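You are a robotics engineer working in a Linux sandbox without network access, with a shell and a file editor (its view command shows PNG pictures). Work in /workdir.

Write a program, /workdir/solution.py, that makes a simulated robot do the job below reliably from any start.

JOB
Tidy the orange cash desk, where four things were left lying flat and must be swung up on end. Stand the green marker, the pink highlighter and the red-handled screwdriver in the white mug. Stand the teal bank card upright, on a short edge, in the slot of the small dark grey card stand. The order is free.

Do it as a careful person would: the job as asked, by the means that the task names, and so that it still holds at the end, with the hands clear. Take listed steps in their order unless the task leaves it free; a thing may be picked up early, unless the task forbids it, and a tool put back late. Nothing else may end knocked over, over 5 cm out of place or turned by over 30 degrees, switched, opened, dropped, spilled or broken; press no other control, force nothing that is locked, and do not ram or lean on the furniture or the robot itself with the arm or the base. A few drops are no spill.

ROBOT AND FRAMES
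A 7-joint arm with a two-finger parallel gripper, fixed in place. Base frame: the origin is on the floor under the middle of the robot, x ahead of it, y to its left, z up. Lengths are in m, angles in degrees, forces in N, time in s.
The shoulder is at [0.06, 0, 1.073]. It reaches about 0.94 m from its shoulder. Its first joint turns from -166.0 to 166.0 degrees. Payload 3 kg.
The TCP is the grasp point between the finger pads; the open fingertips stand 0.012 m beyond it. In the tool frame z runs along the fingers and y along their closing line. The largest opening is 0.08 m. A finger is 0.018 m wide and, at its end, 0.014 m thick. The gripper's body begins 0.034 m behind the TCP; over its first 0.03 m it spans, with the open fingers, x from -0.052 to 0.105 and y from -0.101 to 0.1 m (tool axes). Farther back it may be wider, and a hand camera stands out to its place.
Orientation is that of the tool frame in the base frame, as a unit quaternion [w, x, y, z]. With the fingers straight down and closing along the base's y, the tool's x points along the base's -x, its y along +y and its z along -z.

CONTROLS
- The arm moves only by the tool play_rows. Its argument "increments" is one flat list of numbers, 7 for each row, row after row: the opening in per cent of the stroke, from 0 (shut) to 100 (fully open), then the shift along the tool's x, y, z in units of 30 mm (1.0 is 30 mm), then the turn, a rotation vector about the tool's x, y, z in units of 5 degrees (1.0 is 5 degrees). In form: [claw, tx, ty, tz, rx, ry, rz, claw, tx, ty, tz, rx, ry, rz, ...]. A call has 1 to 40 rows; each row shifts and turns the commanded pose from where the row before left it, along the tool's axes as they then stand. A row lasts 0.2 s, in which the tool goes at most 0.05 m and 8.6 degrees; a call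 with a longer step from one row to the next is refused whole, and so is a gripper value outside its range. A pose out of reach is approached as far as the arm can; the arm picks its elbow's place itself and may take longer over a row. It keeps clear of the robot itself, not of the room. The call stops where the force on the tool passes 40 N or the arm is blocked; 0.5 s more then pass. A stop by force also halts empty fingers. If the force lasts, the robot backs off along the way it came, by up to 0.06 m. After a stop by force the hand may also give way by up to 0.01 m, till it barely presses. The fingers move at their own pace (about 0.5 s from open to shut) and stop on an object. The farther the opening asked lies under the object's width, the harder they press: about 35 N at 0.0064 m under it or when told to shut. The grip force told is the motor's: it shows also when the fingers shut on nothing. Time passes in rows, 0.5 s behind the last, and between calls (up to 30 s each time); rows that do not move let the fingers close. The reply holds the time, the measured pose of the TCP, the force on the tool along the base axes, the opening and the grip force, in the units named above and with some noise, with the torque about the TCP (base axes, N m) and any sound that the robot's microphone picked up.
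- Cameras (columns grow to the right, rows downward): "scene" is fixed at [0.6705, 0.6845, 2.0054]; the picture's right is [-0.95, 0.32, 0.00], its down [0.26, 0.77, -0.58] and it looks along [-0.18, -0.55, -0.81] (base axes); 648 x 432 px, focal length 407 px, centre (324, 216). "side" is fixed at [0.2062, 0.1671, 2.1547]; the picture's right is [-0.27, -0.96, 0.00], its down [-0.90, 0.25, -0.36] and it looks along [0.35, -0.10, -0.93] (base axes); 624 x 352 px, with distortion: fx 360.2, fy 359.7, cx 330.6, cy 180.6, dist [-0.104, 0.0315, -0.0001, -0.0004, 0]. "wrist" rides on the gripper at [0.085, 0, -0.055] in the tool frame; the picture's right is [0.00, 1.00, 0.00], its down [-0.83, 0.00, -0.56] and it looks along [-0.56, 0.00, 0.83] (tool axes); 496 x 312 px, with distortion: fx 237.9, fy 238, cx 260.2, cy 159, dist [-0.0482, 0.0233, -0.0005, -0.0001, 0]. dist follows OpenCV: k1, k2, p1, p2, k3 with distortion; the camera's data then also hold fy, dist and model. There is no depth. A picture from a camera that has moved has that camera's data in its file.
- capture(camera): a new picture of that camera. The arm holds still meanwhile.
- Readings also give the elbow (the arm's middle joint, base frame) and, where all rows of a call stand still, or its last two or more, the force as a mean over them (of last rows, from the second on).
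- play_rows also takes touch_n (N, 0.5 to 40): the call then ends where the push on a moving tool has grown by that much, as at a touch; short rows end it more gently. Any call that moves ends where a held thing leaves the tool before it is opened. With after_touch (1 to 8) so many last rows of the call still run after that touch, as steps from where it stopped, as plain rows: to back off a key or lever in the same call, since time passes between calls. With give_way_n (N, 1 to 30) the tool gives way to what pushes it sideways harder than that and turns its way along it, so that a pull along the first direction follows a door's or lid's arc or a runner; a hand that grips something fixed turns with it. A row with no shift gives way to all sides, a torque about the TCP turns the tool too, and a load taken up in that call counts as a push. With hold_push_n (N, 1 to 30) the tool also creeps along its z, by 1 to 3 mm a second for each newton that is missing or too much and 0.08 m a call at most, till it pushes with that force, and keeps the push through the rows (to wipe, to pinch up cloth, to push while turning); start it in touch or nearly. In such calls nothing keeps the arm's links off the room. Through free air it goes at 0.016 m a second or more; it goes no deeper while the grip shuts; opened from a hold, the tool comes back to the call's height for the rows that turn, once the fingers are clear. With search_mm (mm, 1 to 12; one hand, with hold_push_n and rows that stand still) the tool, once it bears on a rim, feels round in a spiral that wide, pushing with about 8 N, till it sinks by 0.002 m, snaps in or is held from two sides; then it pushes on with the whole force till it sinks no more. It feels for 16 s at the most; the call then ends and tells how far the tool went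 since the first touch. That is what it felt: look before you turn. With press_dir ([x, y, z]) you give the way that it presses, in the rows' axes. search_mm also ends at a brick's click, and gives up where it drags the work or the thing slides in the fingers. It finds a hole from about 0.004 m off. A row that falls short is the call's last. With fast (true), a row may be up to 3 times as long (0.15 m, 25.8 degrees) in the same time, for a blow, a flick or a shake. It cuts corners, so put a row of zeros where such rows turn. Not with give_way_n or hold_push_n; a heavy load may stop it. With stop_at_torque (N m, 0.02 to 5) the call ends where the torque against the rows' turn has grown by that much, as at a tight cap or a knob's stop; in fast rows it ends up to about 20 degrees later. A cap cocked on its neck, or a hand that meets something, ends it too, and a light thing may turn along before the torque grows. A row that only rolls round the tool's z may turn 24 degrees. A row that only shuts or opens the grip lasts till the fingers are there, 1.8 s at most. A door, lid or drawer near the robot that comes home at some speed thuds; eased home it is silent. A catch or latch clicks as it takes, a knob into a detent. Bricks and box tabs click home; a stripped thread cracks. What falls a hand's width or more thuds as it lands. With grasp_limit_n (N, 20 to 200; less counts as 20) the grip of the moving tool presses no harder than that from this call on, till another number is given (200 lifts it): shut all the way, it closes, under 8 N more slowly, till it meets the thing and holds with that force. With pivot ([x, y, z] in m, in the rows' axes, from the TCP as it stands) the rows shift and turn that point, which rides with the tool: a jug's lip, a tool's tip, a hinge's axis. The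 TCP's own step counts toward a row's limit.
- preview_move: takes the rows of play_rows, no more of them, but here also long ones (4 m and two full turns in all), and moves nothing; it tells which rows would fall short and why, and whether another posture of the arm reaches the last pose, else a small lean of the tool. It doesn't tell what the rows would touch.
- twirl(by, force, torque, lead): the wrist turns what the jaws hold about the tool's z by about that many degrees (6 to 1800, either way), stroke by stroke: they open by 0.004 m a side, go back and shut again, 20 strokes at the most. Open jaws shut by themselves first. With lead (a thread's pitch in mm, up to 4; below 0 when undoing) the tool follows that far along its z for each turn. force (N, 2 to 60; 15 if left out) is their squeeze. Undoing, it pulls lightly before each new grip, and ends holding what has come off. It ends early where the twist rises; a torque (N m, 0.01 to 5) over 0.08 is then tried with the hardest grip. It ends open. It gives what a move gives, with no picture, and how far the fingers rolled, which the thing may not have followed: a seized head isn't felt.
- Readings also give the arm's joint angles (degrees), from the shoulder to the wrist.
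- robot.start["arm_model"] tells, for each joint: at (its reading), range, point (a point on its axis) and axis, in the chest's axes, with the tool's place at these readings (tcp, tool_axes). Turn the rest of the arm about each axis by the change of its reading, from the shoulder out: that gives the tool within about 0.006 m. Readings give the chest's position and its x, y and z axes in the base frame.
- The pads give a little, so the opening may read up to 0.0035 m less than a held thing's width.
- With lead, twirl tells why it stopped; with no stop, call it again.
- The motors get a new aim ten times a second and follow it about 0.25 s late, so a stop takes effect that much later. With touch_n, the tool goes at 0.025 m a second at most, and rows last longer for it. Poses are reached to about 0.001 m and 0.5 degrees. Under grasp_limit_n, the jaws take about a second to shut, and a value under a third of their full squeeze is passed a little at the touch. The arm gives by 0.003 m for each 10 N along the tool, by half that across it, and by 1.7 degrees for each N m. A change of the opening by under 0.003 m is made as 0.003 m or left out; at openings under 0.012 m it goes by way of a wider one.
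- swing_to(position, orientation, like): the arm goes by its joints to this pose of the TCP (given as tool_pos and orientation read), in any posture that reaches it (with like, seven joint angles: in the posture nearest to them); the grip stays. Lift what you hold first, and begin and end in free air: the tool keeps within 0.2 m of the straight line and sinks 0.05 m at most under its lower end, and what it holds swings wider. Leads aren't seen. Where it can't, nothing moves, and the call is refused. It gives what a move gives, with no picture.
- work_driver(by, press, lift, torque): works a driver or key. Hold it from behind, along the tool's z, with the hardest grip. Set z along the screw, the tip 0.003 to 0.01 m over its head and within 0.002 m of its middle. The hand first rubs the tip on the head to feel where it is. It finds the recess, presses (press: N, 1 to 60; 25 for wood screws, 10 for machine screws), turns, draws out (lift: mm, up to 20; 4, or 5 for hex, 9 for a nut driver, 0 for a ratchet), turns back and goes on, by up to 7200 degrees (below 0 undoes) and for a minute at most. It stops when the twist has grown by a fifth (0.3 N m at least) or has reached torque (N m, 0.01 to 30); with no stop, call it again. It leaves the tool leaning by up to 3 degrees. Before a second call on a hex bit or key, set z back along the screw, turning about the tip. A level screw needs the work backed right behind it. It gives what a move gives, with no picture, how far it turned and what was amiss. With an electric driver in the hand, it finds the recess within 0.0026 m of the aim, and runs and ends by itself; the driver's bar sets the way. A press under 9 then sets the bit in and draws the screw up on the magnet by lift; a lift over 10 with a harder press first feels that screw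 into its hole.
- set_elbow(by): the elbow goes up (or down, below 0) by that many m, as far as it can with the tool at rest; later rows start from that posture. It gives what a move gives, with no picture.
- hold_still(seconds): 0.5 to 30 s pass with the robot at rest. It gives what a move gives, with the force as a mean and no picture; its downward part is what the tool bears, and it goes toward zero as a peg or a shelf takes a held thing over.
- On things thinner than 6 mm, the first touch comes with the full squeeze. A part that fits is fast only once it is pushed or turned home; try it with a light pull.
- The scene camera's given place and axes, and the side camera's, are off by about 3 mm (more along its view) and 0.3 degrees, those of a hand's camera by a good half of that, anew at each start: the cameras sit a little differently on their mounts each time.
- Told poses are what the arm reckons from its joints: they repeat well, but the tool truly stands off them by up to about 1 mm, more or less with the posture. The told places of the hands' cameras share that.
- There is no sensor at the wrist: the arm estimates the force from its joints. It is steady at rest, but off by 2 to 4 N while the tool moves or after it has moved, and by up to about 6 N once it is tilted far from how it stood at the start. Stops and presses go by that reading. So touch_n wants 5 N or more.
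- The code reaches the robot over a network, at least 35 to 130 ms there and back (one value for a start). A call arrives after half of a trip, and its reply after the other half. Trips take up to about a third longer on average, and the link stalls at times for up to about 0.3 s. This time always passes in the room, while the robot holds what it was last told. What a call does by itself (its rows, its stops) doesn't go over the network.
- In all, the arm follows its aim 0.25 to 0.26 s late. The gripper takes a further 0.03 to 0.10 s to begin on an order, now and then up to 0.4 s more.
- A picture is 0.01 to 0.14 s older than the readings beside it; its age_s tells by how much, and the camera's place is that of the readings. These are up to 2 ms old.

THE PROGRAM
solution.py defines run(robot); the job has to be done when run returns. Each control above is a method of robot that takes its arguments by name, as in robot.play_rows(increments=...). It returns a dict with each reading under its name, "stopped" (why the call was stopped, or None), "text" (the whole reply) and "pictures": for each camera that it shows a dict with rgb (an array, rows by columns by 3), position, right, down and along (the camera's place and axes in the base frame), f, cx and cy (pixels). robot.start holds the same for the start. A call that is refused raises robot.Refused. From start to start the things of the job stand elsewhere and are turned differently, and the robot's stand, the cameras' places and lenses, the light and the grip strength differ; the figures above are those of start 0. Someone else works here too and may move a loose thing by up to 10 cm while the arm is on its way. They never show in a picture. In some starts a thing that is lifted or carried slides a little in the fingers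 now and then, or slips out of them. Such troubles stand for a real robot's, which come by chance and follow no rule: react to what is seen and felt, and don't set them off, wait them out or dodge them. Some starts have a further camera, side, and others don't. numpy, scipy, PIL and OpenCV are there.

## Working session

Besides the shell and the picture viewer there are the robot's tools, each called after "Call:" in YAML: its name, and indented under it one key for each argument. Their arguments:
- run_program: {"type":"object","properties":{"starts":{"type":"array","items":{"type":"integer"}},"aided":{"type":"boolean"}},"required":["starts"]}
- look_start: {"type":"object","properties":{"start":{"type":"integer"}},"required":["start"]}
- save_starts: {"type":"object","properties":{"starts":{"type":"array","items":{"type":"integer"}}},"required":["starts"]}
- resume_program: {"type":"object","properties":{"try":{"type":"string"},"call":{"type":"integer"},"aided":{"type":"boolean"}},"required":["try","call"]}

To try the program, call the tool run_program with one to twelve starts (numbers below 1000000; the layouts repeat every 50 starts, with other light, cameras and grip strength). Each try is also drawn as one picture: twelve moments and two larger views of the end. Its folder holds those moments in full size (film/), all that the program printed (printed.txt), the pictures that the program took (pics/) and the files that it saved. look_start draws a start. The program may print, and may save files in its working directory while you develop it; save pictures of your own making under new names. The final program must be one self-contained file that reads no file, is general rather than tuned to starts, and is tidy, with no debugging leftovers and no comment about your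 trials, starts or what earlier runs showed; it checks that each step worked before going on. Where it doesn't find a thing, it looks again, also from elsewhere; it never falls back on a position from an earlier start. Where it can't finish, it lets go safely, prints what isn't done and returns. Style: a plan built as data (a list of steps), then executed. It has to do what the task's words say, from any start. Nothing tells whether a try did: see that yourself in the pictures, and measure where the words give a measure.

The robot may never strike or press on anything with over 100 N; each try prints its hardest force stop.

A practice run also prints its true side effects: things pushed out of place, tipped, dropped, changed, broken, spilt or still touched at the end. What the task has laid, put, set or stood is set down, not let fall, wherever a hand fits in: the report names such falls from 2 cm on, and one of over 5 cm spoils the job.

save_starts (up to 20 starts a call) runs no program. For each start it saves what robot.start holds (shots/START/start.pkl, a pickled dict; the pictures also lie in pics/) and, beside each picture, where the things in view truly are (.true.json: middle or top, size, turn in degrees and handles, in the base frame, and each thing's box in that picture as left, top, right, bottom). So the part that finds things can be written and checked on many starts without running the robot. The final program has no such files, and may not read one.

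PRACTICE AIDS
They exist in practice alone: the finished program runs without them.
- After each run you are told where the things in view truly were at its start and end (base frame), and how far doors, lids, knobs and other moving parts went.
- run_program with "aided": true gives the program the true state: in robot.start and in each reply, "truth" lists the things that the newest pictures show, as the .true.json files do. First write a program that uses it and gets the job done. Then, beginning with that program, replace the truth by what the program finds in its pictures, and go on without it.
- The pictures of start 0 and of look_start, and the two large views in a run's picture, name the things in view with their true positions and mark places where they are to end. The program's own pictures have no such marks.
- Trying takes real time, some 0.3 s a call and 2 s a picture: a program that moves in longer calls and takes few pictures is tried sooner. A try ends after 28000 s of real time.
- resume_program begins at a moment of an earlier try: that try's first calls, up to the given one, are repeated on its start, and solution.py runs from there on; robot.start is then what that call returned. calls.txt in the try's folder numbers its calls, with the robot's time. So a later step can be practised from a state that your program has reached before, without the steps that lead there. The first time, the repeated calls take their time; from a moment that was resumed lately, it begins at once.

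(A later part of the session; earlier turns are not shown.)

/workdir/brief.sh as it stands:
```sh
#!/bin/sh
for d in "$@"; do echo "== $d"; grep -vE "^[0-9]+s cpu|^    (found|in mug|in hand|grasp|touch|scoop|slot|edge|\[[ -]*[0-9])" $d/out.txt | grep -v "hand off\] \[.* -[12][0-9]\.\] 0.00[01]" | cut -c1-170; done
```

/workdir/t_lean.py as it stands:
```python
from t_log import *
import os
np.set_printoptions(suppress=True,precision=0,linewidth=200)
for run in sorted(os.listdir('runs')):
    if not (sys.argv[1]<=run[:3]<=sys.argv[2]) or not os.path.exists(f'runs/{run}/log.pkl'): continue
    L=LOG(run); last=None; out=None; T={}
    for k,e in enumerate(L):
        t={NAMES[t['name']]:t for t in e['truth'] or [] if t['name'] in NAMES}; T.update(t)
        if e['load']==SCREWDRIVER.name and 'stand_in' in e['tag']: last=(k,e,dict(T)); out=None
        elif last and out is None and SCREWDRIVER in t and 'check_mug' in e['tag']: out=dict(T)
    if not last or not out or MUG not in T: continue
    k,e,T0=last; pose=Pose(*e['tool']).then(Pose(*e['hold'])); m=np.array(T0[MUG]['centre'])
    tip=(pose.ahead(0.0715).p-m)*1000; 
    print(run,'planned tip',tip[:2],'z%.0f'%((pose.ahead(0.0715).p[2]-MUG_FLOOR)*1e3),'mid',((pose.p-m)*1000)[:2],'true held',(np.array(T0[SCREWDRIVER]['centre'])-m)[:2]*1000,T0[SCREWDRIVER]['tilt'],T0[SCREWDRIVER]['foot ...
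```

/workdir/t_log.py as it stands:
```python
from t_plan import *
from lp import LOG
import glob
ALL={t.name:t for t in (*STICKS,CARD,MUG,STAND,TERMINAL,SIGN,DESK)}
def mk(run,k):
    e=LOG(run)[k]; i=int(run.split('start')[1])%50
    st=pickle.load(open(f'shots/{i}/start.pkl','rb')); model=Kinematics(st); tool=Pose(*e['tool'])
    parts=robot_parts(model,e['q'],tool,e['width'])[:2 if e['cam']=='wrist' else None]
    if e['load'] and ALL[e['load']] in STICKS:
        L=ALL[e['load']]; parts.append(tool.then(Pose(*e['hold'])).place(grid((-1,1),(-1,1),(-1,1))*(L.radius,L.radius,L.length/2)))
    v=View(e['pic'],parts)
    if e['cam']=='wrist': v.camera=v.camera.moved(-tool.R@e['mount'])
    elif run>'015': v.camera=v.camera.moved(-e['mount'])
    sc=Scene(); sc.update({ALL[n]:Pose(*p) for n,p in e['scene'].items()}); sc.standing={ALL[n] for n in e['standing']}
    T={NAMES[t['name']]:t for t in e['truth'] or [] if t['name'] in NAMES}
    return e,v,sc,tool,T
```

Call:
run_program:
  starts: [51,53,56,58,60,62,64,67,69,73]
  aided: true

```text
start 51: the program ran to its end; ended at 510 s after 278 calls; force stops 0; side effects: none; picture: runs/037_start51/film.png
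truly, at the start (base frame, m): marker pen middle [0.095, 0.472, 1.119], turned 43.0 degrees; mug middle [0.322, 0.81, 1.157], turned 120.0 degrees; highlighter middle [0.483, 0.512, 1.118], turned -45.0 degrees; cross screwdriver middle [0.328, 0.462, 1.117], turned -45.0 degrees; bank card middle [0.037, 0.511, 1.11], turned -45.0 degrees; payment card stand first well top [0.428, 0.209, 1.122], turned -45.0 degrees; card terminal clear key middle [0.266, 0.296, 1.153], slid to -0.0 (shut 0.0, open 0.003); card terminal seven key middle [0.284, 0.314, 1.153], slid to -0.0 (shut 0.0, open 0.003)
truly, at the end (base frame, m): marker pen middle [0.356, 0.799, 1.185], turned 16.0 degrees; mug middle [0.322, 0.81, 1.157], turned 120.0 degrees; highlighter middle [0.315, 0.81, 1.178], turned -46.0 degrees; cross screwdriver middle [0.32, 0.771, 1.188], turned 179.0 degrees; bank card middle [0.425, 0.209, 1.165], turned 135.0 degrees; payment card stand first well top [0.426, 0.21, 1.122], turned -45.0 degrees; card terminal one key middle [0.321, 0.351, 1.153], slid to -0.0 (shut 0.0, open 0.003); card terminal four key middle [0.303, 0.332, 1.153], slid to -0.0 (shut 0.0, open 0.003); cash desk upper drawer middle [0.387, 0.691, 0.926], slid to 0.0 (shut 0.0, open 0.328); card terminal two key middle [0.339, 0.332, 1.153], slid to -0.0 (shut 0.0, open 0.003); card terminal seven key middle [0.284, 0.314, 1.153], slid to -0.0 (shut 0.0, open 0.003); card terminal middle [0.343, 0.336, 1.141], turned -45.0 degrees; card terminal five key middle [0.321, 0.314, 1.153], slid to -0.0 (shut 0.0, open 0.003); card terminal clear key middle [0.266, 0.296, 1.153], slid to -0.0 (shut 0.0, open 0.003); card terminal three key middle [0.358, 0.314, 1.153], slid to -0.0 (shut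 0.0, open 0.003)
truly, parts that move: card terminal clear key slides from 0 (shut) to 3 (open) mm: -0 at the start, -0 to -0 on the way, -0 at the end; card terminal seven key slides from 0 (shut) to 3 (open) mm: -0 at the start, -0 to -0 on the way, -0 at the end; card terminal four key slides from 0 (shut) to 3 (open) mm: -0 at the start, -0 to -0 on the way, -0 at the end; card terminal one key slides from 0 (shut) to 3 (open) mm: -0 at the start, -0 to -0 on the way, -0 at the end; card terminal eight key slides from 0 (shut) to 3 (open) mm: -0 at the start, -0 to -0 on the way, -0 at the end; card terminal zero key slides from 0 (shut) to 3 (open) mm: -0 at the start, -0 to -0 on the way, -0 at the end; card terminal five key slides from 0 (shut) to 3 (open) mm: -0 at the start, -0 to -0 on the way, -0 at the end; card terminal two key slides from 0 (shut) to 3 (open) mm: -0 at the start, -0 to -0 on the way, -0 at the end

start 53: the program ran to its end; ended at 411 s after 223 calls; force stops 0; side effects: none; picture: runs/037_start53/film.png
truly, at the start (base frame, m): marker pen middle [0.429, 0.224, 1.119], turned 42.0 degrees; mug middle [0.679, 0.556, 1.157], turned 53.0 degrees; highlighter middle [0.534, 0.449, 1.118], turned -138.0 degrees; cross screwdriver middle [0.609, 0.145, 1.117], turned -90.0 degrees; bank card middle [0.437, 0.385, 1.11], turned -90.0 degrees; payment card stand first well top [0.5, -0.105, 1.122], turned -90.0 degrees; card terminal clear key middle [0.447, 0.071, 1.153], slid to -0.0 (shut 0.0, open 0.003); card terminal seven key middle [0.473, 0.071, 1.153], slid to -0.0 (shut 0.0, open 0.003); card terminal zero key middle [0.447, 0.045, 1.153], slid to -0.0 (shut 0.0, open 0.003); card terminal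 four key middle [0.499, 0.071, 1.153], slid to -0.0 (shut 0.0, open 0.003); card terminal eight key middle [0.473, 0.045, 1.153], slid to -0.0 (shut 0.0, open 0.003); card terminal enter key middle [0.447, 0.019, 1.153], slid to -0.0 (shut 0.0, open 0.003); card terminal one key middle [0.525, 0.071, 1.153], slid to -0.0 (shut 0.0, open 0.003); card terminal five key middle [0.499, 0.045, 1.153], slid to -0.0 (shut 0.0, open 0.003); card terminal nine key middle [0.473, 0.019, 1.153], slid to -0.0 (shut 0.0, open 0.003); card terminal two key middle [0.525, 0.045, 1.153], slid to -0.0 (shut 0.0, open 0.003)
truly, at the end (base frame, m): marker pen middle [0.685, 0.528, 1.184], turned 77.0 degrees; mug middle [0.679, 0.556, 1.157], turned 53.0 degrees; highlighter middle [0.66, 0.564, 1.178], turned 108.0 degrees; cross screwdriver middle [0.655, 0.519, 1.188], turned 97.0 degrees; bank card middle [0.501, -0.107, 1.165], turned 90.0 degrees; payment card stand first well top [0.5, -0.108, 1.122], turned -90.0 degrees
truly, parts that move: card terminal clear key slides from 0 (shut) to 3 (open) mm: -0 at the start, -0 to -0 on the way, -0 at the end; card terminal seven key slides from 0 (shut) to 3 (open) mm: -0 at the start, -0 to -0 on the way, -0 at the end; card terminal zero key slides from 0 (shut) to 3 (open) mm: -0 at the start, -0 to -0 on the way, -0 at the end; card terminal four key slides from 0 (shut) to 3 (open) mm: -0 at the start, -0 to -0 on the way, -0 at the end; card terminal eight key slides from 0 (shut) to 3 (open) mm: -0 at the start, -0 to -0 on the way, -0 at the end; card terminal enter key slides from 0 (shut) to 3 (open) mm: -0 at the start, -0 to -0 on the way, -0 at the end; card terminal one key slides from 0 (shut) to 3 (open) mm: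 -0 at the start, -0 to -0 on the way, -0 at the end; card terminal five key slides from 0 (shut) to 3 (open) mm: -0 at the start, -0 to -0 on the way, -0 at the end

start 56: the program ran to its end; ended at 575 s after 312 calls; force stops 0; side effects: none; picture: runs/037_start56/film.png
truly, at the start (base frame, m): marker pen middle [0.504, 0.28, 1.119], turned -2.0 degrees; mug middle [0.744, 0.285, 1.157], turned 83.0 degrees; highlighter middle [0.721, 0.429, 1.118], turned 117.0 degrees; cross screwdriver middle [0.659, 0.195, 1.117], turned -90.0 degrees; bank card middle [0.487, 0.435, 1.11], turned -90.0 degrees; payment card stand first well top [0.55, -0.055, 1.122], turned -90.0 degrees; card terminal enter key middle [0.497, 0.069, 1.153], slid to -0.0 (shut 0.0, open 0.003); card terminal zero key middle [0.497, 0.095, 1.153], slid to -0.0 (shut 0.0, open 0.003); card terminal clear key middle [0.497, 0.121, 1.153], slid to -0.0 (shut 0.0, open 0.003); card terminal nine key middle [0.523, 0.069, 1.153], slid to -0.0 (shut 0.0, open 0.003); card terminal eight key middle [0.523, 0.095, 1.153], slid to -0.0 (shut 0.0, open 0.003); card terminal seven key middle [0.523, 0.121, 1.153], slid to -0.0 (shut 0.0, open 0.003); card terminal six key middle [0.549, 0.069, 1.153], slid to -0.0 (shut 0.0, open 0.003); card terminal five key middle [0.549, 0.095, 1.153], slid to -0.0 (shut 0.0, open 0.003); card terminal four key middle [0.549, 0.121, 1.153], slid to -0.0 (shut 0.0, open 0.003); card terminal three key middle [0.575, 0.069, 1.153], slid to -0.0 (shut 0.0, open 0.003)
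truly, at the end (base frame, m): marker pen middle [0.761, 0.267, 1.183], turned -146.0 degrees; mug middle [0.744, 0.285, 1.157], turned 83.0 degrees; highlighter middle [0.739, 0.29, 1.178], turned -64.0 degrees; cross screwdriver middle [0.716, 0.263, 1.188], turned 131.0 degrees; bank card middle [0.549, -0.056, 1.165], turned 90.0 degrees; payment card stand first well top [0.55, -0.057, 1.122], turned -90.0 degrees; card terminal one key middle [0.575, 0.121, 1.153], slid to -0.0 (shut 0.0, open 0.003); card terminal four key middle [0.549, 0.121, 1.153], slid to -0.0 (shut 0.0, open 0.003); card terminal seven key middle [0.523, 0.121, 1.153], slid to -0.0 (shut 0.0, open 0.003); card terminal two key middle [0.575, 0.095, 1.153], slid to -0.0 (shut 0.0, open 0.003); card terminal clear key middle [0.497, 0.121, 1.153], slid to -0.0 (shut 0.0, open 0.003); card terminal five key middle [0.549, 0.095, 1.153], slid to -0.0 (shut 0.0, open 0.003); card terminal middle [0.58, 0.095, 1.141], turned -90.0 degrees; card terminal eight key middle [0.523, 0.095, 1.153], slid to -0.0 (shut 0.0, open 0.003); card terminal zero key middle [0.497, 0.095, 1.153], slid to -0.0 (shut 0.0, open 0.003); card terminal three key middle [0.575, 0.069, 1.153], slid to -0.0 (shut 0.0, open 0.003)
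truly, parts that move: card terminal enter key slides from 0 (shut) to 3 (open) mm: -0 at the start, -0 to -0 on the way, -0 at the end; card terminal zero key slides from 0 (shut) to 3 (open) mm: -0 at the start, -0 to -0 on the way, -0 at the end; card terminal clear key slides from 0 (shut) to 3 (open) mm: -0 at the start, -0 to -0 on the way, -0 at the end; card terminal nine key slides from 0 (shut) to 3 (open) mm: -0 at the start, -0 to -0 on the way, -0 at the end; card terminal eight key slides from 0 (shut) to 3 (open) mm: -0 at the start, -0 to -0 on the way, -0 at the end; card terminal seven key slides from 0 (shut) to 3 (open) mm: -0 at the start, -0 to -0 on the way, -0 at the end; card terminal six key slides from 0 (shut) to 3 (open) mm: -0 at the start, -0 to -0 on the way, -0 at the end; card terminal five key slides from 0 (shut) to 3 (open) mm: -0 at the start, -0 to -0 on the way, -0 at the end

start 58: the program ran to its end; ended at 966 s after 643 calls; force stops 1, the hardest at 40 N; side effects: bank card on the floor; bank card was dropped, not set down; picture: runs/037_start58/film.png
truly, at the start (base frame, m): marker pen middle [0.643, 0.229, 1.119], turned -146.0 degrees; mug middle [0.667, 0.419, 1.157], turned 152.0 degrees; highlighter middle [0.446, 0.268, 1.118], turned -53.0 degrees; cross screwdriver middle [0.559, 0.145, 1.117], turned -90.0 degrees; bank card middle [0.387, 0.385, 1.11], turned -90.0 degrees; payment card stand first well top [0.45, -0.105, 1.122], turned -90.0 degrees; card terminal enter key middle [0.397, 0.019, 1.153], slid to -0.0 (shut 0.0, open 0.003); payment card stand middle [0.45, -0.105, 1.131], turned -90.0 degrees; card terminal nine key middle [0.423, 0.019, 1.153], slid to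 -0.0 (shut 0.0, open 0.003); card terminal six key middle [0.449, 0.019, 1.153], slid to -0.0 (shut 0.0, open 0.003); card terminal three key middle [0.475, 0.019, 1.153], slid to -0.0 (shut 0.0, open 0.003); card terminal zero key middle [0.397, 0.045, 1.153], slid to -0.0 (shut 0.0, open 0.003); card terminal eight key middle [0.423, 0.045, 1.153], slid to -0.0 (shut 0.0, open 0.003); card terminal five key middle [0.449, 0.045, 1.153], slid to -0.0 (shut 0.0, open 0.003); card terminal two key middle [0.475, 0.045, 1.153], slid to -0.0 (shut 0.0, open 0.003); card terminal clear key middle [0.397, 0.071, 1.153], slid to -0.0 (shut 0.0, open 0.003)
truly, at the end (base frame, m): marker pen middle [0.705, 0.4, 1.185], turned -45.0 degrees; mug middle [0.667, 0.419, 1.157], turned 152.0 degrees; highlighter middle [0.683, 0.433, 1.178], turned -88.0 degrees; cross screwdriver middle [0.68, 0.403, 1.176], turned -64.0 degrees; bank card middle [0.558, -0.403, 0.0], turned -6.0 degrees; payment card stand first well top [0.45, -0.105, 1.122], turned -90.0 degrees; card terminal one key middle [0.475, 0.071, 1.153], slid to -0.0 (shut 0.0, open 0.003)
truly, parts that move: card terminal enter key slides from 0 (shut) to 3 (open) mm: -0 at the start, -0 to -0 on the way, -0 at the end; card terminal nine key slides from 0 (shut) to 3 (open) mm: -0 at the start, -0 to -0 on the way, -0 at the end; card terminal six key slides from 0 (shut) to 3 (open) mm: -0 at the start, -0 to -0 on the way, -0 at the end; card terminal three key slides from 0 (shut) to 3 (open) mm: -0 at the start, -0 to -0 on the way, -0 at the end; card terminal zero key slides from 0 (shut) to 3 (open) mm: -0 at the start, -0 to -0 on the way, -0 at the end; card terminal eight key slides from 0 (shut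) to 3 (open) mm: -0 at the start, -0 to -0 on the way, -0 at the end; card terminal five key slides from 0 (shut) to 3 (open) mm: -0 at the start, -0 to -0 on the way, -0 at the end; card terminal two key slides from 0 (shut) to 3 (open) mm: -0 at the start, -0 to -0 on the way, -0 at the end

start 60: the program ran to its end; ended at 402 s after 219 calls; force stops 0; side effects: none; picture: runs/037_start60/film.png
truly, at the start (base frame, m): marker pen middle [0.514, 0.41, 1.119], turned 74.0 degrees; mug middle [0.819, 0.396, 1.157], turned 57.0 degrees; highlighter middle [0.743, 0.067, 1.118], turned -153.0 degrees; cross screwdriver middle [0.609, 0.145, 1.117], turned -90.0 degrees; bank card middle [0.437, 0.385, 1.11], turned -90.0 degrees; payment card stand first well top [0.5, -0.105, 1.122], turned -90.0 degrees; card terminal enter key middle [0.447, 0.019, 1.153], slid to -0.0 (shut 0.0, open 0.003); card terminal zero key middle [0.447, 0.045, 1.153], slid to -0.0 (shut 0.0, open 0.003); card terminal nine key middle [0.473, 0.019, 1.153], slid to -0.0 (shut 0.0, open 0.003); card terminal eight key middle [0.473, 0.045, 1.153], slid to -0.0 (shut 0.0, open 0.003); card terminal clear key middle [0.447, 0.071, 1.153], slid to -0.0 (shut 0.0, open 0.003); card terminal six key middle [0.499, 0.019, 1.153], slid to -0.0 (shut 0.0, open 0.003); card terminal seven key middle [0.473, 0.071, 1.153], slid to -0.0 (shut 0.0, open 0.003); card terminal five key middle [0.499, 0.045, 1.153], slid to -0.0 (shut 0.0, open 0.003); card terminal three key middle [0.525, 0.019, 1.153], slid to -0.0 (shut 0.0, open 0.003); card terminal four key middle [0.499, 0.071, 1.153], slid to -0.0 (shut 0.0, open 0.003)
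truly, at the end (base frame, m): marker pen middle [0.804, 0.406, 1.185], turned -58.0 degrees; mug middle [0.819, 0.396, 1.157], turned 57.0 degrees; highlighter middle [0.828, 0.368, 1.178], turned -36.0 degrees; cross screwdriver middle [0.802, 0.379, 1.176], turned 120.0 degrees; bank card middle [0.5, -0.104, 1.165], turned 90.0 degrees; payment card stand first well top [0.5, -0.103, 1.122], turned -90.0 degrees; card terminal one key middle [0.525, 0.071, 1.153], slid to -0.0 (shut 0.0, open 0.003); card terminal four key middle [0.499, 0.071, 1.153], slid to -0.0 (shut 0.0, open 0.003); card terminal seven key middle [0.473, 0.071, 1.153], slid to -0.0 (shut 0.0, open 0.003)
truly, parts that move: card terminal enter key slides from 0 (shut) to 3 (open) mm: -0 at the start, -0 to -0 on the way, -0 at the end; card terminal zero key slides from 0 (shut) to 3 (open) mm: -0 at the start, -0 to -0 on the way, -0 at the end; card terminal nine key slides from 0 (shut) to 3 (open) mm: -0 at the start, -0 to -0 on the way, -0 at the end; card terminal eight key slides from 0 (shut) to 3 (open) mm: -0 at the start, -0 to -0 on the way, -0 at the end; card terminal clear key slides from 0 (shut) to 3 (open) mm: -0 at the start, -0 to -0 on the way, -0 at the end; card terminal six key slides from 0 (shut) to 3 (open) mm: -0 at the start, -0 to -0 on the way, -0 at the end; card terminal seven key slides from 0 (shut) to 3 (open) mm: -0 at the start, -0 to -0 on the way, -0 at the end; card terminal five key slides from 0 (shut) to 3 (open) mm: -0 at the start, -0 to -0 on the way, -0 at the end

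start 62: the program ran to its end; ended at 505 s after 285 calls; force stops 1, the hardest at 40 N; side effects: none; picture: runs/037_start62/film.png
truly, at the start (base frame, m): marker pen middle [0.506, 0.245, 1.119], turned -143.0 degrees; mug middle [0.66, 0.299, 1.157], turned 116.0 degrees; highlighter middle [0.735, 0.116, 1.118], turned 74.0 degrees; cross screwdriver middle [0.559, 0.145, 1.117], turned -90.0 degrees; bank card middle [0.387, 0.385, 1.11], turned -90.0 degrees; payment card stand first well top [0.45, -0.105, 1.122], turned -90.0 degrees; payment card stand middle [0.45, -0.105, 1.131], turned -90.0 degrees; card terminal six key middle [0.449, 0.019, 1.153], slid to -0.0 (shut 0.0, open 0.003); card terminal three key middle [0.475, 0.019, 1.153], slid to -0.0 (shut 0.0, open 0.003); card terminal nine key middle [0.423, 0.019, 1.153], slid to -0.0 (shut 0.0, open 0.003); card terminal enter key middle [0.397, 0.019, 1.153], slid to -0.0 (shut 0.0, open 0.003); card terminal five key middle [0.449, 0.045, 1.153], slid to -0.0 (shut 0.0, open 0.003); card terminal two key middle [0.475, 0.045, 1.153], slid to -0.0 (shut 0.0, open 0.003); card terminal eight key middle [0.423, 0.045, 1.153], slid to -0.0 (shut 0.0, open 0.003); card terminal zero key middle [0.397, 0.045, 1.153], slid to -0.0 (shut 0.0, open 0.003); card terminal middle [0.48, 0.045, 1.141], turned -90.0 degrees
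truly, at the end (base frame, m): marker pen middle [0.687, 0.266, 1.185], turned -47.0 degrees; mug middle [0.66, 0.299, 1.157], turned 116.0 degrees; highlighter middle [0.668, 0.307, 1.178], turned -80.0 degrees; cross screwdriver middle [0.642, 0.281, 1.188], turned 99.0 degrees; bank card middle [0.449, -0.107, 1.165], turned 90.0 degrees; payment card stand first well top [0.45, -0.108, 1.122], turned -90.0 degrees; card terminal one key middle [0.475, 0.071, 1.153], slid to -0.0 (shut 0.0, open 0.003); card terminal four key middle [0.449, 0.071, 1.153], slid to -0.0 (shut 0.0, open 0.003); card terminal two key middle [0.475, 0.045, 1.153], slid to -0.0 (shut 0.0, open 0.003); card terminal middle [0.48, 0.045, 1.141], turned -90.0 degrees; card terminal five key middle [0.449, 0.045, 1.153], slid to -0.0 (shut 0.0, open 0.003); card terminal seven key middle [0.423, 0.071, 1.153], slid to -0.0 (shut 0.0, open 0.003); card terminal three key middle [0.475, 0.019, 1.153], slid to -0.0 (shut 0.0, open 0.003); card terminal eight key middle [0.423, 0.045, 1.153], slid to -0.0 (shut 0.0, open 0.003); card terminal six key middle [0.449, 0.019, 1.153], slid to -0.0 (shut 0.0, open 0.003); card terminal clear key middle [0.397, 0.071, 1.153], slid to -0.0 (shut 0.0, open 0.003)
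truly, parts that move: card terminal six key slides from 0 (shut) to 3 (open) mm: -0 at the start, -0 to -0 on the way, -0 at the end; card terminal three key slides from 0 (shut) to 3 (open) mm: -0 at the start, -0 to -0 on the way, -0 at the end; card terminal nine key slides from 0 (shut) to 3 (open) mm: -0 at the start, -0 to -0 on the way, -0 at the end; card terminal enter key slides from 0 (shut) to 3 (open) mm: -0 at the start, -0 to -0 on the way, -0 at the end; card terminal five key slides from 0 (shut) to 3 (open) mm: -0 at the start, -0 to -0 on the way, -0 at the end; card terminal two key slides from 0 (shut) to 3 (open) mm: -0 at the start, -0 to -0 on the way, -0 at the end; card terminal eight key slides from 0 (shut) to 3 (open) mm: -0 at the start, -0 to -0 on the way, -0 at the end; card terminal zero key slides from 0 (shut) to 3 (open) mm: -0 at the start, -0 to -0 on the way, -0 at the end

start 64: the program ran to its end; ended at 433 s after 239 calls; force stops 0; side effects: none; picture: runs/037_start64/film.png
truly, at the start (base frame, m): marker pen middle [0.509, 0.332, 1.119], turned 163.0 degrees; mug middle [0.549, 0.501, 1.157], turned -156.0 degrees; highlighter middle [0.701, 0.122, 1.118], turned -110.0 degrees; cross screwdriver middle [0.559, 0.095, 1.117], turned -90.0 degrees; bank card middle [0.387, 0.335, 1.11], turned -90.0 degrees; payment card stand first well top [0.45, -0.155, 1.122], turned -90.0 degrees; card terminal enter key middle [0.397, -0.031, 1.153], slid to -0.0 (shut 0.0, open 0.003); card terminal zero key middle [0.397, -0.005, 1.153], slid to -0.0 (shut 0.0, open 0.003); card terminal nine key middle [0.423, -0.031, 1.153], slid to -0.0 (shut 0.0, open 0.003); card terminal eight key middle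 [0.423, -0.005, 1.153], slid to -0.0 (shut 0.0, open 0.003); card terminal clear key middle [0.397, 0.021, 1.153], slid to -0.0 (shut 0.0, open 0.003); card terminal six key middle [0.449, -0.031, 1.153], slid to -0.0 (shut 0.0, open 0.003); card terminal seven key middle [0.423, 0.021, 1.153], slid to -0.0 (shut 0.0, open 0.003); card terminal five key middle [0.449, -0.005, 1.153], slid to -0.0 (shut 0.0, open 0.003); card terminal four key middle [0.449, 0.021, 1.153], slid to -0.0 (shut 0.0, open 0.003); card terminal three key middle [0.475, -0.031, 1.153], slid to -0.0 (shut 0.0, open 0.003)
truly, at the end (base frame, m): marker pen middle [0.56, 0.532, 1.185], turned -83.0 degrees; mug middle [0.549, 0.501, 1.157], turned -156.0 degrees; highlighter middle [0.586, 0.502, 1.178], turned -3.0 degrees; cross screwdriver middle [0.541, 0.497, 1.188], turned 177.0 degrees; bank card middle [0.452, -0.154, 1.165], turned 90.0 degrees; payment card stand first well top [0.45, -0.154, 1.122], turned -90.0 degrees
truly, parts that move: card terminal enter key slides from 0 (shut) to 3 (open) mm: -0 at the start, -0 to -0 on the way, -0 at the end; card terminal zero key slides from 0 (shut) to 3 (open) mm: -0 at the start, -0 to -0 on the way, -0 at the end; card terminal nine key slides from 0 (shut) to 3 (open) mm: -0 at the start, -0 to -0 on the way, -0 at the end; card terminal eight key slides from 0 (shut) to 3 (open) mm: -0 at the start, -0 to -0 on the way, -0 at the end; card terminal clear key slides from 0 (shut) to 3 (open) mm: -0 at the start, -0 to -0 on the way, -0 at the end; card terminal six key slides from 0 (shut) to 3 (open) mm: -0 at the start, -0 to -0 on the way, -0 at the end; card terminal seven key slides from 0 (shut) to 3 (open) mm: -0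 at the start, -0 to -0 on the way, -0 at the end; card terminal five key slides from 0 (shut) to 3 (open) mm: -0 at the start, -0 to -0 on the way, -0 at the end

start 67: the program ran to its end; ended at 441 s after 249 calls; force stops 1, the hardest at 40 N; side effects: none; picture: runs/037_start67/film.png
truly, at the start (base frame, m): marker pen middle [0.449, 0.297, 1.119], turned -22.0 degrees; mug middle [0.658, 0.276, 1.157], turned 32.0 degrees; highlighter middle [0.825, 0.198, 1.118], turned -101.0 degrees; cross screwdriver middle [0.609, 0.145, 1.117], turned -90.0 degrees; bank card middle [0.437, 0.385, 1.11], turned -90.0 degrees; payment card stand first well top [0.5, -0.105, 1.122], turned -90.0 degrees; card terminal two key middle [0.525, 0.045, 1.153], slid to -0.0 (shut 0.0, open 0.003); card terminal five key middle [0.499, 0.045, 1.153], slid to -0.0 (shut 0.0, open 0.003); card terminal one key middle [0.525, 0.071, 1.153], slid to -0.0 (shut 0.0, open 0.003); card terminal four key middle [0.499, 0.071, 1.153], slid to -0.0 (shut 0.0, open 0.003); card terminal three key middle [0.525, 0.019, 1.153], slid to -0.0 (shut 0.0, open 0.003); card terminal six key middle [0.499, 0.019, 1.153], slid to -0.0 (shut 0.0, open 0.003); card terminal eight key middle [0.473, 0.045, 1.153], slid to -0.0 (shut 0.0, open 0.003); card terminal seven key middle [0.473, 0.071, 1.153], slid to -0.0 (shut 0.0, open 0.003); card terminal nine key middle [0.473, 0.019, 1.153], slid to -0.0 (shut 0.0, open 0.003); card terminal zero key middle [0.447, 0.045, 1.153], slid to -0.0 (shut 0.0, open 0.003)
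truly, at the end (base frame, m): marker pen middle [0.645, 0.292, 1.185], turned -98.0 degrees; mug middle [0.658, 0.276, 1.157], turned 32.0 degrees; highlighter middle [0.662, 0.255, 1.178], turned -26.0 degrees; cross screwdriver middle [0.627, 0.247, 1.188], turned 68.0 degrees; bank card middle [0.5, -0.106, 1.165], turned 90.0 degrees; payment card stand first well top [0.5, -0.107, 1.122], turned -90.0 degrees; card terminal one key middle [0.525, 0.071, 1.153], slid to -0.0 (shut 0.0, open 0.003); card terminal four key middle [0.499, 0.071, 1.153], slid to -0.0 (shut 0.0, open 0.003); card terminal two key middle [0.525, 0.045, 1.153], slid to -0.0 (shut 0.0, open 0.003); card terminal seven key middle [0.473, 0.071, 1.153], slid to -0.0 (shut 0.0, open 0.003); card terminal five key middle [0.499, 0.045, 1.153], slid to -0.0 (shut 0.0, open 0.003); card terminal middle [0.53, 0.045, 1.141], turned -90.0 degrees; card terminal three key middle [0.525, 0.019, 1.153], slid to -0.0 (shut 0.0, open 0.003); card terminal eight key middle [0.473, 0.045, 1.153], slid to -0.0 (shut 0.0, open 0.003); card terminal clear key middle [0.447, 0.071, 1.153], slid to -0.0 (shut 0.0, open 0.003); card terminal six key middle [0.499, 0.019, 1.153], slid to -0.0 (shut 0.0, open 0.003)
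truly, parts that move: card terminal two key slides from 0 (shut) to 3 (open) mm: -0 at the start, -0 to -0 on the way, -0 at the end; card terminal five key slides from 0 (shut) to 3 (open) mm: -0 at the start, -0 to -0 on the way, -0 at the end; card terminal one key slides from 0 (shut) to 3 (open) mm: -0 at the start, -0 to -0 on the way, -0 at the end; card terminal four key slides from 0 (shut) to 3 (open) mm: -0 at the start, -0 to -0 on the way, -0 at the end; card terminal three key slides from 0 (shut) to 3 (open) mm: -0 at the start, -0 to -0 on the way, -0 at the end; card terminal six key slides from 0 (shut) to 3 (open) mm: -0 at the start, -0 to -0 on the way, -0 at the end; card terminal eight key slides from 0 (shut) to 3 (open) mm: -0 at the start, -0 to -0 on the way, -0 at the end; card terminal seven key slides from 0 (shut) to 3 (open) mm: -0 at the start, -0 to -0 on the way, -0 at the end

start 69: the program ran to its end; ended at 675 s after 389 calls; force stops 0; side effects: none; picture: runs/037_start69/film.png
truly, at the start (base frame, m): marker pen middle [0.463, 0.28, 1.119], turned -74.0 degrees; mug middle [0.499, 0.563, 1.157], turned -88.0 degrees; highlighter middle [0.698, 0.398, 1.118], turned -118.0 degrees; cross screwdriver middle [0.609, 0.195, 1.117], turned -90.0 degrees; bank card middle [0.437, 0.435, 1.11], turned -90.0 degrees; payment card stand first well top [0.5, -0.055, 1.122], turned -90.0 degrees; card terminal clear key middle [0.447, 0.121, 1.153], slid to -0.0 (shut 0.0, open 0.003); card terminal seven key middle [0.473, 0.121, 1.153], slid to -0.0 (shut 0.0, open 0.003); card terminal zero key middle [0.447, 0.095, 1.153], slid to -0.0 (shut 0.0, open 0.003); card terminal eight key middle [0.473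, 0.095, 1.153], slid to -0.0 (shut 0.0, open 0.003); card terminal four key middle [0.499, 0.121, 1.153], slid to -0.0 (shut 0.0, open 0.003); card terminal enter key middle [0.447, 0.069, 1.153], slid to -0.0 (shut 0.0, open 0.003); card terminal five key middle [0.499, 0.095, 1.153], slid to -0.0 (shut 0.0, open 0.003); card terminal nine key middle [0.473, 0.069, 1.153], slid to -0.0 (shut 0.0, open 0.003); card terminal one key middle [0.525, 0.121, 1.153], slid to -0.0 (shut 0.0, open 0.003); card terminal six key middle [0.499, 0.069, 1.153], slid to -0.0 (shut 0.0, open 0.003)
truly, at the end (base frame, m): marker pen middle [0.515, 0.566, 1.185], turned 139.0 degrees; mug middle [0.498, 0.563, 1.157], turned -88.0 degrees; highlighter middle [0.494, 0.596, 1.178], turned -3.0 degrees; cross screwdriver middle [0.475, 0.576, 1.186], turned 126.0 degrees; bank card middle [0.498, -0.053, 1.165], turned -90.0 degrees; payment card stand first well top [0.5, -0.052, 1.122], turned -90.0 degrees; card terminal four key middle [0.499, 0.121, 1.153], slid to -0.0 (shut 0.0, open 0.003); card terminal one key middle [0.525, 0.121, 1.153], slid to -0.0 (shut 0.0, open 0.003); card terminal seven key middle [0.473, 0.121, 1.153], slid to -0.0 (shut 0.0, open 0.003); card terminal clear key middle [0.447, 0.121, 1.153], slid to -0.0 (shut 0.0, open 0.003)
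truly, parts that move: card terminal clear key slides from 0 (shut) to 3 (open) mm: -0 at the start, -0 to -0 on the way, -0 at the end; card terminal seven key slides from 0 (shut) to 3 (open) mm: -0 at the start, -0 to -0 on the way, -0 at the end; card terminal zero key slides from 0 (shut) to 3 (open) mm: -0 at the start, -0 to -0 on the way, -0 at the end; card terminal eight key slides from 0 (shut) to 3 (open) mm: -0 at the start, -0 to -0 on the way, -0 at the end; card terminal four key slides from 0 (shut) to 3 (open) mm: -0 at the start, -0 to -0 on the way, -0 at the end; card terminal enter key slides from 0 (shut) to 3 (open) mm: -0 at the start, -0 to -0 on the way, -0 at the end; card terminal five key slides from 0 (shut) to 3 (open) mm: -0 at the start, -0 to -0 on the way, -0 at the end; card terminal nine key slides from 0 (shut) to 3 (open) mm: -0 at the start, -0 to -0 on the way, -0 at the end

start 73: the program ran to its end; ended at 655 s after 387 calls; force stops 0; side effects: none; picture: runs/037_start73/film.png
truly, at the start (base frame, m): marker pen middle [0.683, 0.3, 1.119], turned 0.0 degrees; mug middle [0.799, 0.437, 1.157], turned 153.0 degrees; highlighter middle [0.722, 0.2, 1.118], turned -173.0 degrees; cross screwdriver middle [0.659, 0.095, 1.117], turned -90.0 degrees; bank card middle [0.487, 0.335, 1.11], turned -90.0 degrees; payment card stand first well top [0.55, -0.155, 1.122], turned -90.0 degrees; card terminal clear key middle [0.497, 0.021, 1.153], slid to -0.0 (shut 0.0, open 0.003); card terminal zero key middle [0.497, -0.005, 1.153], slid to -0.0 (shut 0.0, open 0.003); card terminal seven key middle [0.523, 0.021, 1.153], slid to -0.0 (shut 0.0, open 0.003); card terminal eight key middle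 [0.523, -0.005, 1.153], slid to -0.0 (shut 0.0, open 0.003); card terminal enter key middle [0.497, -0.031, 1.153], slid to -0.0 (shut 0.0, open 0.003); card terminal four key middle [0.549, 0.021, 1.153], slid to -0.0 (shut 0.0, open 0.003); card terminal nine key middle [0.523, -0.031, 1.153], slid to -0.0 (shut 0.0, open 0.003); card terminal five key middle [0.549, -0.005, 1.153], slid to -0.0 (shut 0.0, open 0.003); card terminal one key middle [0.575, 0.021, 1.153], slid to -0.0 (shut 0.0, open 0.003); card terminal six key middle [0.549, -0.031, 1.153], slid to -0.0 (shut 0.0, open 0.003)
truly, at the end (base frame, m): marker pen middle [0.832, 0.412, 1.184], turned 127.0 degrees; mug middle [0.799, 0.437, 1.157], turned 153.0 degrees; highlighter middle [0.819, 0.451, 1.178], turned 93.0 degrees; cross screwdriver middle [0.789, 0.434, 1.188], turned 154.0 degrees; bank card middle [0.549, -0.155, 1.165], turned -90.0 degrees; payment card stand first well top [0.55, -0.156, 1.122], turned -90.0 degrees; card terminal one key middle [0.575, 0.021, 1.153], slid to -0.0 (shut 0.0, open 0.003); card terminal four key middle [0.549, 0.021, 1.153], slid to -0.0 (shut 0.0, open 0.003)
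truly, parts that move: card terminal clear key slides from 0 (shut) to 3 (open) mm: -0 at the start, -0 to -0 on the way, -0 at the end; card terminal zero key slides from 0 (shut) to 3 (open) mm: -0 at the start, -0 to -0 on the way, -0 at the end; card terminal seven key slides from 0 (shut) to 3 (open) mm: -0 at the start, -0 to -0 on the way, -0 at the end; card terminal eight key slides from 0 (shut) to 3 (open) mm: -0 at the start, -0 to -0 on the way, -0 at the end; card terminal enter key slides from 0 (shut) to 3 (open) mm: -0 at the start, -0 to -0 on the way, -0 at the end; card terminal four key slides from 0 (shut) to 3 (open) mm: -0 at the start, -0 to -0 on the way, -0 at the end; card terminal nine key slides from 0 (shut) to 3 (open) mm: -0 at the start, -0 to -0 on the way, -0 at the end; card terminal five key slides from 0 (shut) to 3 (open) mm: -0 at the start, -0 to -0 on the way, -0 at the end
```

```bash
cd /workdir; ./brief.sh runs/037_start* | grep -v "^END\|^All four" | awk '!s[$0]++' | cut -c1-200; python3 t_lean.py 037 037
```

```text
== runs/037_start51
    [truly moved] green marker [0.095, 0.472, 1.119] [0.149, 0.457, 1.119] pick_up green 33
green marker, pick_up: the green marker was moved
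== runs/037_start53
== runs/037_start56
    [truly moved] pink highlighter [0.721, 0.429, 1.118] [0.697, 0.417, 1.118] push pink 17
    [stop] play_rows stopped in row 9: the held thing left the tool; the commanded pose is now the measured one [0.7088, -0.0239, 1.1637] [0.4, 0.5, -0.4] 162.2
    [truly moved] pink highlighter [0.71, -0.035, 1.118] [0.685, -0.046, 1.118] set_down  35
pink highlighter, pick_up: found no way to take the pink highlighter to the mug
== runs/037_start58
    [truly moved] pink highlighter [0.446, 0.268, 1.118] [0.396, 0.271, 1.118] pick_up pink 14
pink highlighter, pick_up: the pink highlighter was moved
    [stop] play_rows stopped in row 4: the held thing left the tool; the commanded pose is now the measured one [0.5245, 0.2107, 1.2125] [0.3, -1.0, -2.0] 261.7
red-handled screwdriver, stand_in_mug: the move was cut short (stopped in row 4: the held thing left the tool; the commanded pose is now the measured one)
   NOT in mug red [1.108, 1.126]
    [stop] play_rows stopped in row 4: the held thing left the tool; the commanded pose is now the measured one [0.6096, 0.2364, 1.3525] [-2.1, 0.4, -3.0] 407.0
    [sound] heard: thud, thud 407.0
teal bank card, square_up: the move was cut short (stopped in row 4: the held thing left the tool; the commanded pose is now the measured one)
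    [stop] play_rows stopped in row 4: the force on the tool passed its limit at 40 N (the readings are from af [0.4615, 0.2143, 1.1235] [0.4, -0.4, -0.7] 435.8
    [stop] play_rows stopped in row 12: the held thing left the tool; the commanded pose is now the measured on [0.6251, -0.0482, 1.262] [-2.3, 1.0, -0.7] 501.0
teal bank card, square_up: the move was cut short (stopped in row 12: the held thing left the tool; the commanded pose is now the measured one)
    [refused] swing_to [9.7, -54.0, -3.5, 134.0, -27.0, 82.0, -73.8] [14.7, -69.0, -7.0, 140.5, -29.7, 80.4, -39.8]
    [stop] play_rows stopped in row 3: the held thing left the tool; the commanded pose is now the measured one [0.5355, -0.093, 1.2854] [0.1, 0.2, -2.1] 605.1
    [sound] heard: thud 605.1
teal bank card, square_up: the move was cut short (stopped in row 3: the held thing left the tool; the commanded pose is now the measured one)
    [sound] heard: thud, thud 607.1
teal bank card, slide_over_edge: cannot see the teal bank card
    [refused] swing_to [11.7, -37.2, -5.4, 125.2, -26.5, 85.8, -114.9] [1.2, -76.5, -5.7, 153.8, -23.0, 61.4, -80.7]
    [refused] swing_to [7.0, -56.8, -5.7, 139.4, -25.1, 73.8, -97.3] [1.2, -76.5, -5.7, 153.8, -23.0, 61.4, -80.7]
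Not done: teal bank card
== runs/037_start60
== runs/037_start62
    [truly moved] pink highlighter [0.735, 0.116, 1.118] [0.765, 0.192, 1.119] pick_up pink 16
pink highlighter, pick_up: the pink highlighter is no longer where it was
   [HOLD CHANGED] pink before err [-4  1 -1] after err [ 1  0 -2] 3.0
    [stop] play_rows stopped in row 8: the held thing left the tool; the commanded pose is now the measured one [0.4656, 0.2119, 1.1789] [-0.4, 0.3, 0.4] 195.3
green marker, pick_up: the green marker slipped out of the fingers
   NOT in mug green [1.108, 1.131]
    [stop] play_rows stopped in row 4: the force on the tool passed its limit at 40 N (the readings are from af [0.3636, 0.3521, 1.1235] [-0.1, -0.2, 1.4] 408.2
    [in hand off] [ 0.  0. -7.] 0.0011 pic 103
== runs/037_start64
== runs/037_start67
    [truly moved] green marker [0.449, 0.297, 1.119] [0.509, 0.309, 1.119] pick_up green 33
    [stop] play_rows stopped in row 2: the force on the tool passed its limit at 40 N (the readings are from af [0.4101, 0.374, 1.1233] [-0.6, -1.2, 1.1] 347.0
== runs/037_start69
   [HOLD CHANGED] pink before err [-4  1 -1] after err [ 2 -1 -5] 3.0
    [stop] play_rows stopped in row 5: the held thing left the tool; the commanded pose is now the measured one [0.518, -0.0599, 1.2475] [2.7, -0.8, 0.7] 373.6
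teal bank card, stand_in_slot: the move was cut short (stopped in row 5: the held thing left the tool; the commanded pose is now the measured one)
teal bank card, slide_over_edge: the card does not follow the fingers
    [truly moved] teal bank card [0.598, -0.119, 1.11] [0.638, -0.12, 1.11] locate teal 118
== runs/037_start73
    [stop] play_rows stopped in row 3: the held thing left the tool; the commanded pose is now the measured one [0.7571, 0.2575, 1.2519] [1.8, 0.1, 1.0] 107.7
    [sound] heard: thud 107.7
pink highlighter, stand_in_mug: the move was cut short (stopped in row 3: the held thing left the tool; the commanded pose is now the measured one)
   NOT in mug pink [1.11, 1.127]
    [truly moved] pink highlighter [0.832, 0.265, 1.118] [0.565, 0.504, 1.118] set_down  29
    [stop] play_rows stopped in row 7: the held thing left the tool; the commanded pose is now the measured one [0.5173, 0.4953, 1.1711] [4.4, 1.9, 1.3] 168.9
pink highlighter, pick_up: the pink highlighter slipped out of the fingers
   NOT in mug pink [1.106, 1.131]
   [HOLD CHANGED] pink before err [-1  0 -1] after err [ 1  2 -2] 1.0
    [truly moved] green marker [0.683, 0.3, 1.119] [0.672, 0.273, 1.119] pick_up green 59
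    [truly moved] green marker [0.672, 0.273, 1.119] [0.658, 0.24, 1.118] pick_up green 60
    [truly moved] green marker [0.658, 0.24, 1.118] [0.648, 0.212, 1.118] pick_up green 61
green marker, pick_up: the green marker is no longer where it was
    [stop] play_rows stopped in row 8: the held thing left the tool; the commanded pose is now the measured one [0.7006, 0.2098, 1.18] [1.1, 0.7, 0.5] 289.0
   NOT in mug green [1.106, 1.131]
    [stop] play_rows stopped in row 11: the held thing left the tool; the commanded pose is now the measured on [0.591, 0.1828, 1.3006] [2.3, 1.9, 0.7] 510.0
    [sound] heard: thud 510.0
teal bank card, square_up: the move was cut short (stopped in row 11: the held thing left the tool; the commanded pose is now the measured one)
037_start51 planned tip [  1. -31.] z2 mid [ -2. -37.] true held [ -2. -37.] 6 1.116 after [ -2. -39.] 9 end 9
037_start53 planned tip [-19. -31.] z2 mid [-23. -37.] true held [-24. -36.] 6 1.116 after [-24. -37.] 7 end 7
037_start56 planned tip [-21. -21.] z2 mid [-28. -22.] true held [-28. -22.] 7 1.116 after [-28. -22.] 7 end 7
037_start58 planned tip [  7. -21.] z1 mid [  1. -26.] true held [  2. -25.] 7 1.116 after [ 13. -16.] 34 end 34
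037_start60 planned tip [-26. -14.] z1 mid [-34. -15.] true held [-34. -15.] 7 1.116 after [-17. -17.] 34 end 34
037_start62 planned tip [-11. -18.] z0 mid [-18. -18.] true held [-18. -18.] 6 1.116 after [-18. -18.] 7 end 7
037_start64 planned tip [-0. -1.] z4 mid [-7. -4.] true held [-7. -4.] 6 1.116 after [-8. -4.] 7 end 7
037_start67 planned tip [-26. -23.] z1 mid [-31. -29.] true held [-30. -28.] 6 1.116 after [-31. -29.] 7 end 7
037_start69 planned tip [-17.  14.] z1 mid [-23.  12.] true held [-22.  12.] 6 1.116 after [-23.  13.] 15 end 15
037_start73 planned tip [-3. -5.] z1 mid [-10.  -3.] true held [-9. -3.] 6 1.116 after [-10.  -3.] 6 end 6
```

```bash
cd /workdir && for p in "62 408.2" "67 347.0" "58 435.8"; do set -- $p; echo "== $1"; grep -B5 -A4 "passed its limit" runs/037_start$1/out.txt | cut -c1-160; awk -v t=$2 '$2>t-22 && $2<t+5' runs/037_start$1/calls.txt | tr '\n' ';'; echo; done; grep -l "passed its limit" runs/*/out.txt
```

```text
== 62
    found card stand [ 0.121 -0.374  0.   ] err [ 0 -1  0]
360s cpu129 p87 slide_over_edge teal
    found teal bank card [0.058 0.116 0.   ] err [ 2 -1  0]
    scoop [0.014 0.083] [ 0. 24.] 1.0
    found teal bank card [0.017 0.085 0.   ] err [0 0 0]
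    [stop] play_rows stopped in row 4: the force on the tool passed its limit at 40 N (the readings are from af [0.3636, 0.3521, 1.1235] [-0.1, -0.2, 1.4] 408.2
    found teal bank card [0.017 0.085 0.   ] err [0 0 0]
    found teal bank card [0.015 0.083 0.   ] err [ 0 -1  0]
433s cpu151 p101 scoop_up teal
    scoop [0.015 0.083] [ 1. 24.] 1.0
205 386.4 s play_rows;206 387.7 s play_rows;207 389.5 s play_rows;208 391.0 s swing_to;209 391.1 s capture;210 392.8 s swing_to;211 392.9 s capture;212 399.7 s swing_to;213 399.7 s capture;214 399.8 s capture;215 403.0 s play_rows;216 403.1 s capture;217 405.5 s play_rows;218 406.9 s play_rows;219 408.2 s play_rows;220 409.5 s play_rows;221 411.3 s play_rows;222 412.9 s swing_to;223 413.0 s capture;
== 67
312s cpu117 p71 locate teal
    found card stand [ 0.12  -0.373  0.   ] err [ 0 -1  0]
320s cpu118 p74 slide_over_edge teal
    found teal bank card [0.06  0.118 0.   ] err [2 0 0]
    scoop [0.014 0.108] [ 0. 36.] 1.0
    [stop] play_rows stopped in row 2: the force on the tool passed its limit at 40 N (the readings are from af [0.4101, 0.374, 1.1233] [-0.6, -1.2, 1.1] 347.0
    found teal bank card [0.013 0.108 0.   ] err [0 0 0]
352s cpu129 p80 scoop_up teal
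    scoop [0.014 0.108] [-1. 36.] 1.0
371s cpu130 p84 square_up teal
178 334.8 s play_rows;179 334.9 s capture;180 335.1 s capture;181 338.2 s play_rows;182 338.3 s capture;183 340.8 s play_rows;184 342.2 s play_rows;185 346.1 s play_rows;186 347.0 s play_rows;187 348.8 s play_rows;188 350.1 s swing_to;189 350.2 s capture;
== 58
407s cpu145 p98 locate teal
    found card stand [ 0.121 -0.372  0.   ] err [ 1 -1  0]
412s cpu146 p102 slide_over_edge teal
    found teal bank card [ 0.118 -0.044  0.   ] err [ 0 -1  0]
    scoop [0.014 0.008] [-20.  24.] 1.0
    [stop] play_rows stopped in row 4: the force on the tool passed its limit at 40 N (the readings are from af [0.4615, 0.2143, 1.1235] [0.4, -0.4, -0.7] 435.8
    found teal bank card [ 0.118 -0.043  0.   ] err [-1  0  0]
    found teal bank card [0.015 0.007 0.   ] err [ 0 -1  0]
471s cpu165 p114 scoop_up teal
    scoop [0.015 0.007] [-19.  30.] 1.0
243 415.9 s swing_to;244 415.9 s capture;245 427.0 s swing_to;246 427.0 s capture;247 427.2 s capture;248 430.6 s play_rows;249 430.6 s capture;250 433.1 s play_rows;251 434.5 s play_rows;252 435.8 s play_rows;253 437.2 s play_rows;254 439.0 s play_rows;255 440.4 s swing_to;256 440.4 s capture;
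runs/017_start16/out.txt
runs/017_start6/out.txt
runs/022_start17/out.txt
runs/022_start22/out.txt
runs/022_start24/out.txt
runs/025_start22/out.txt
runs/037_start58/out.txt
runs/037_start62/out.txt
runs/037_start67/out.txt
```

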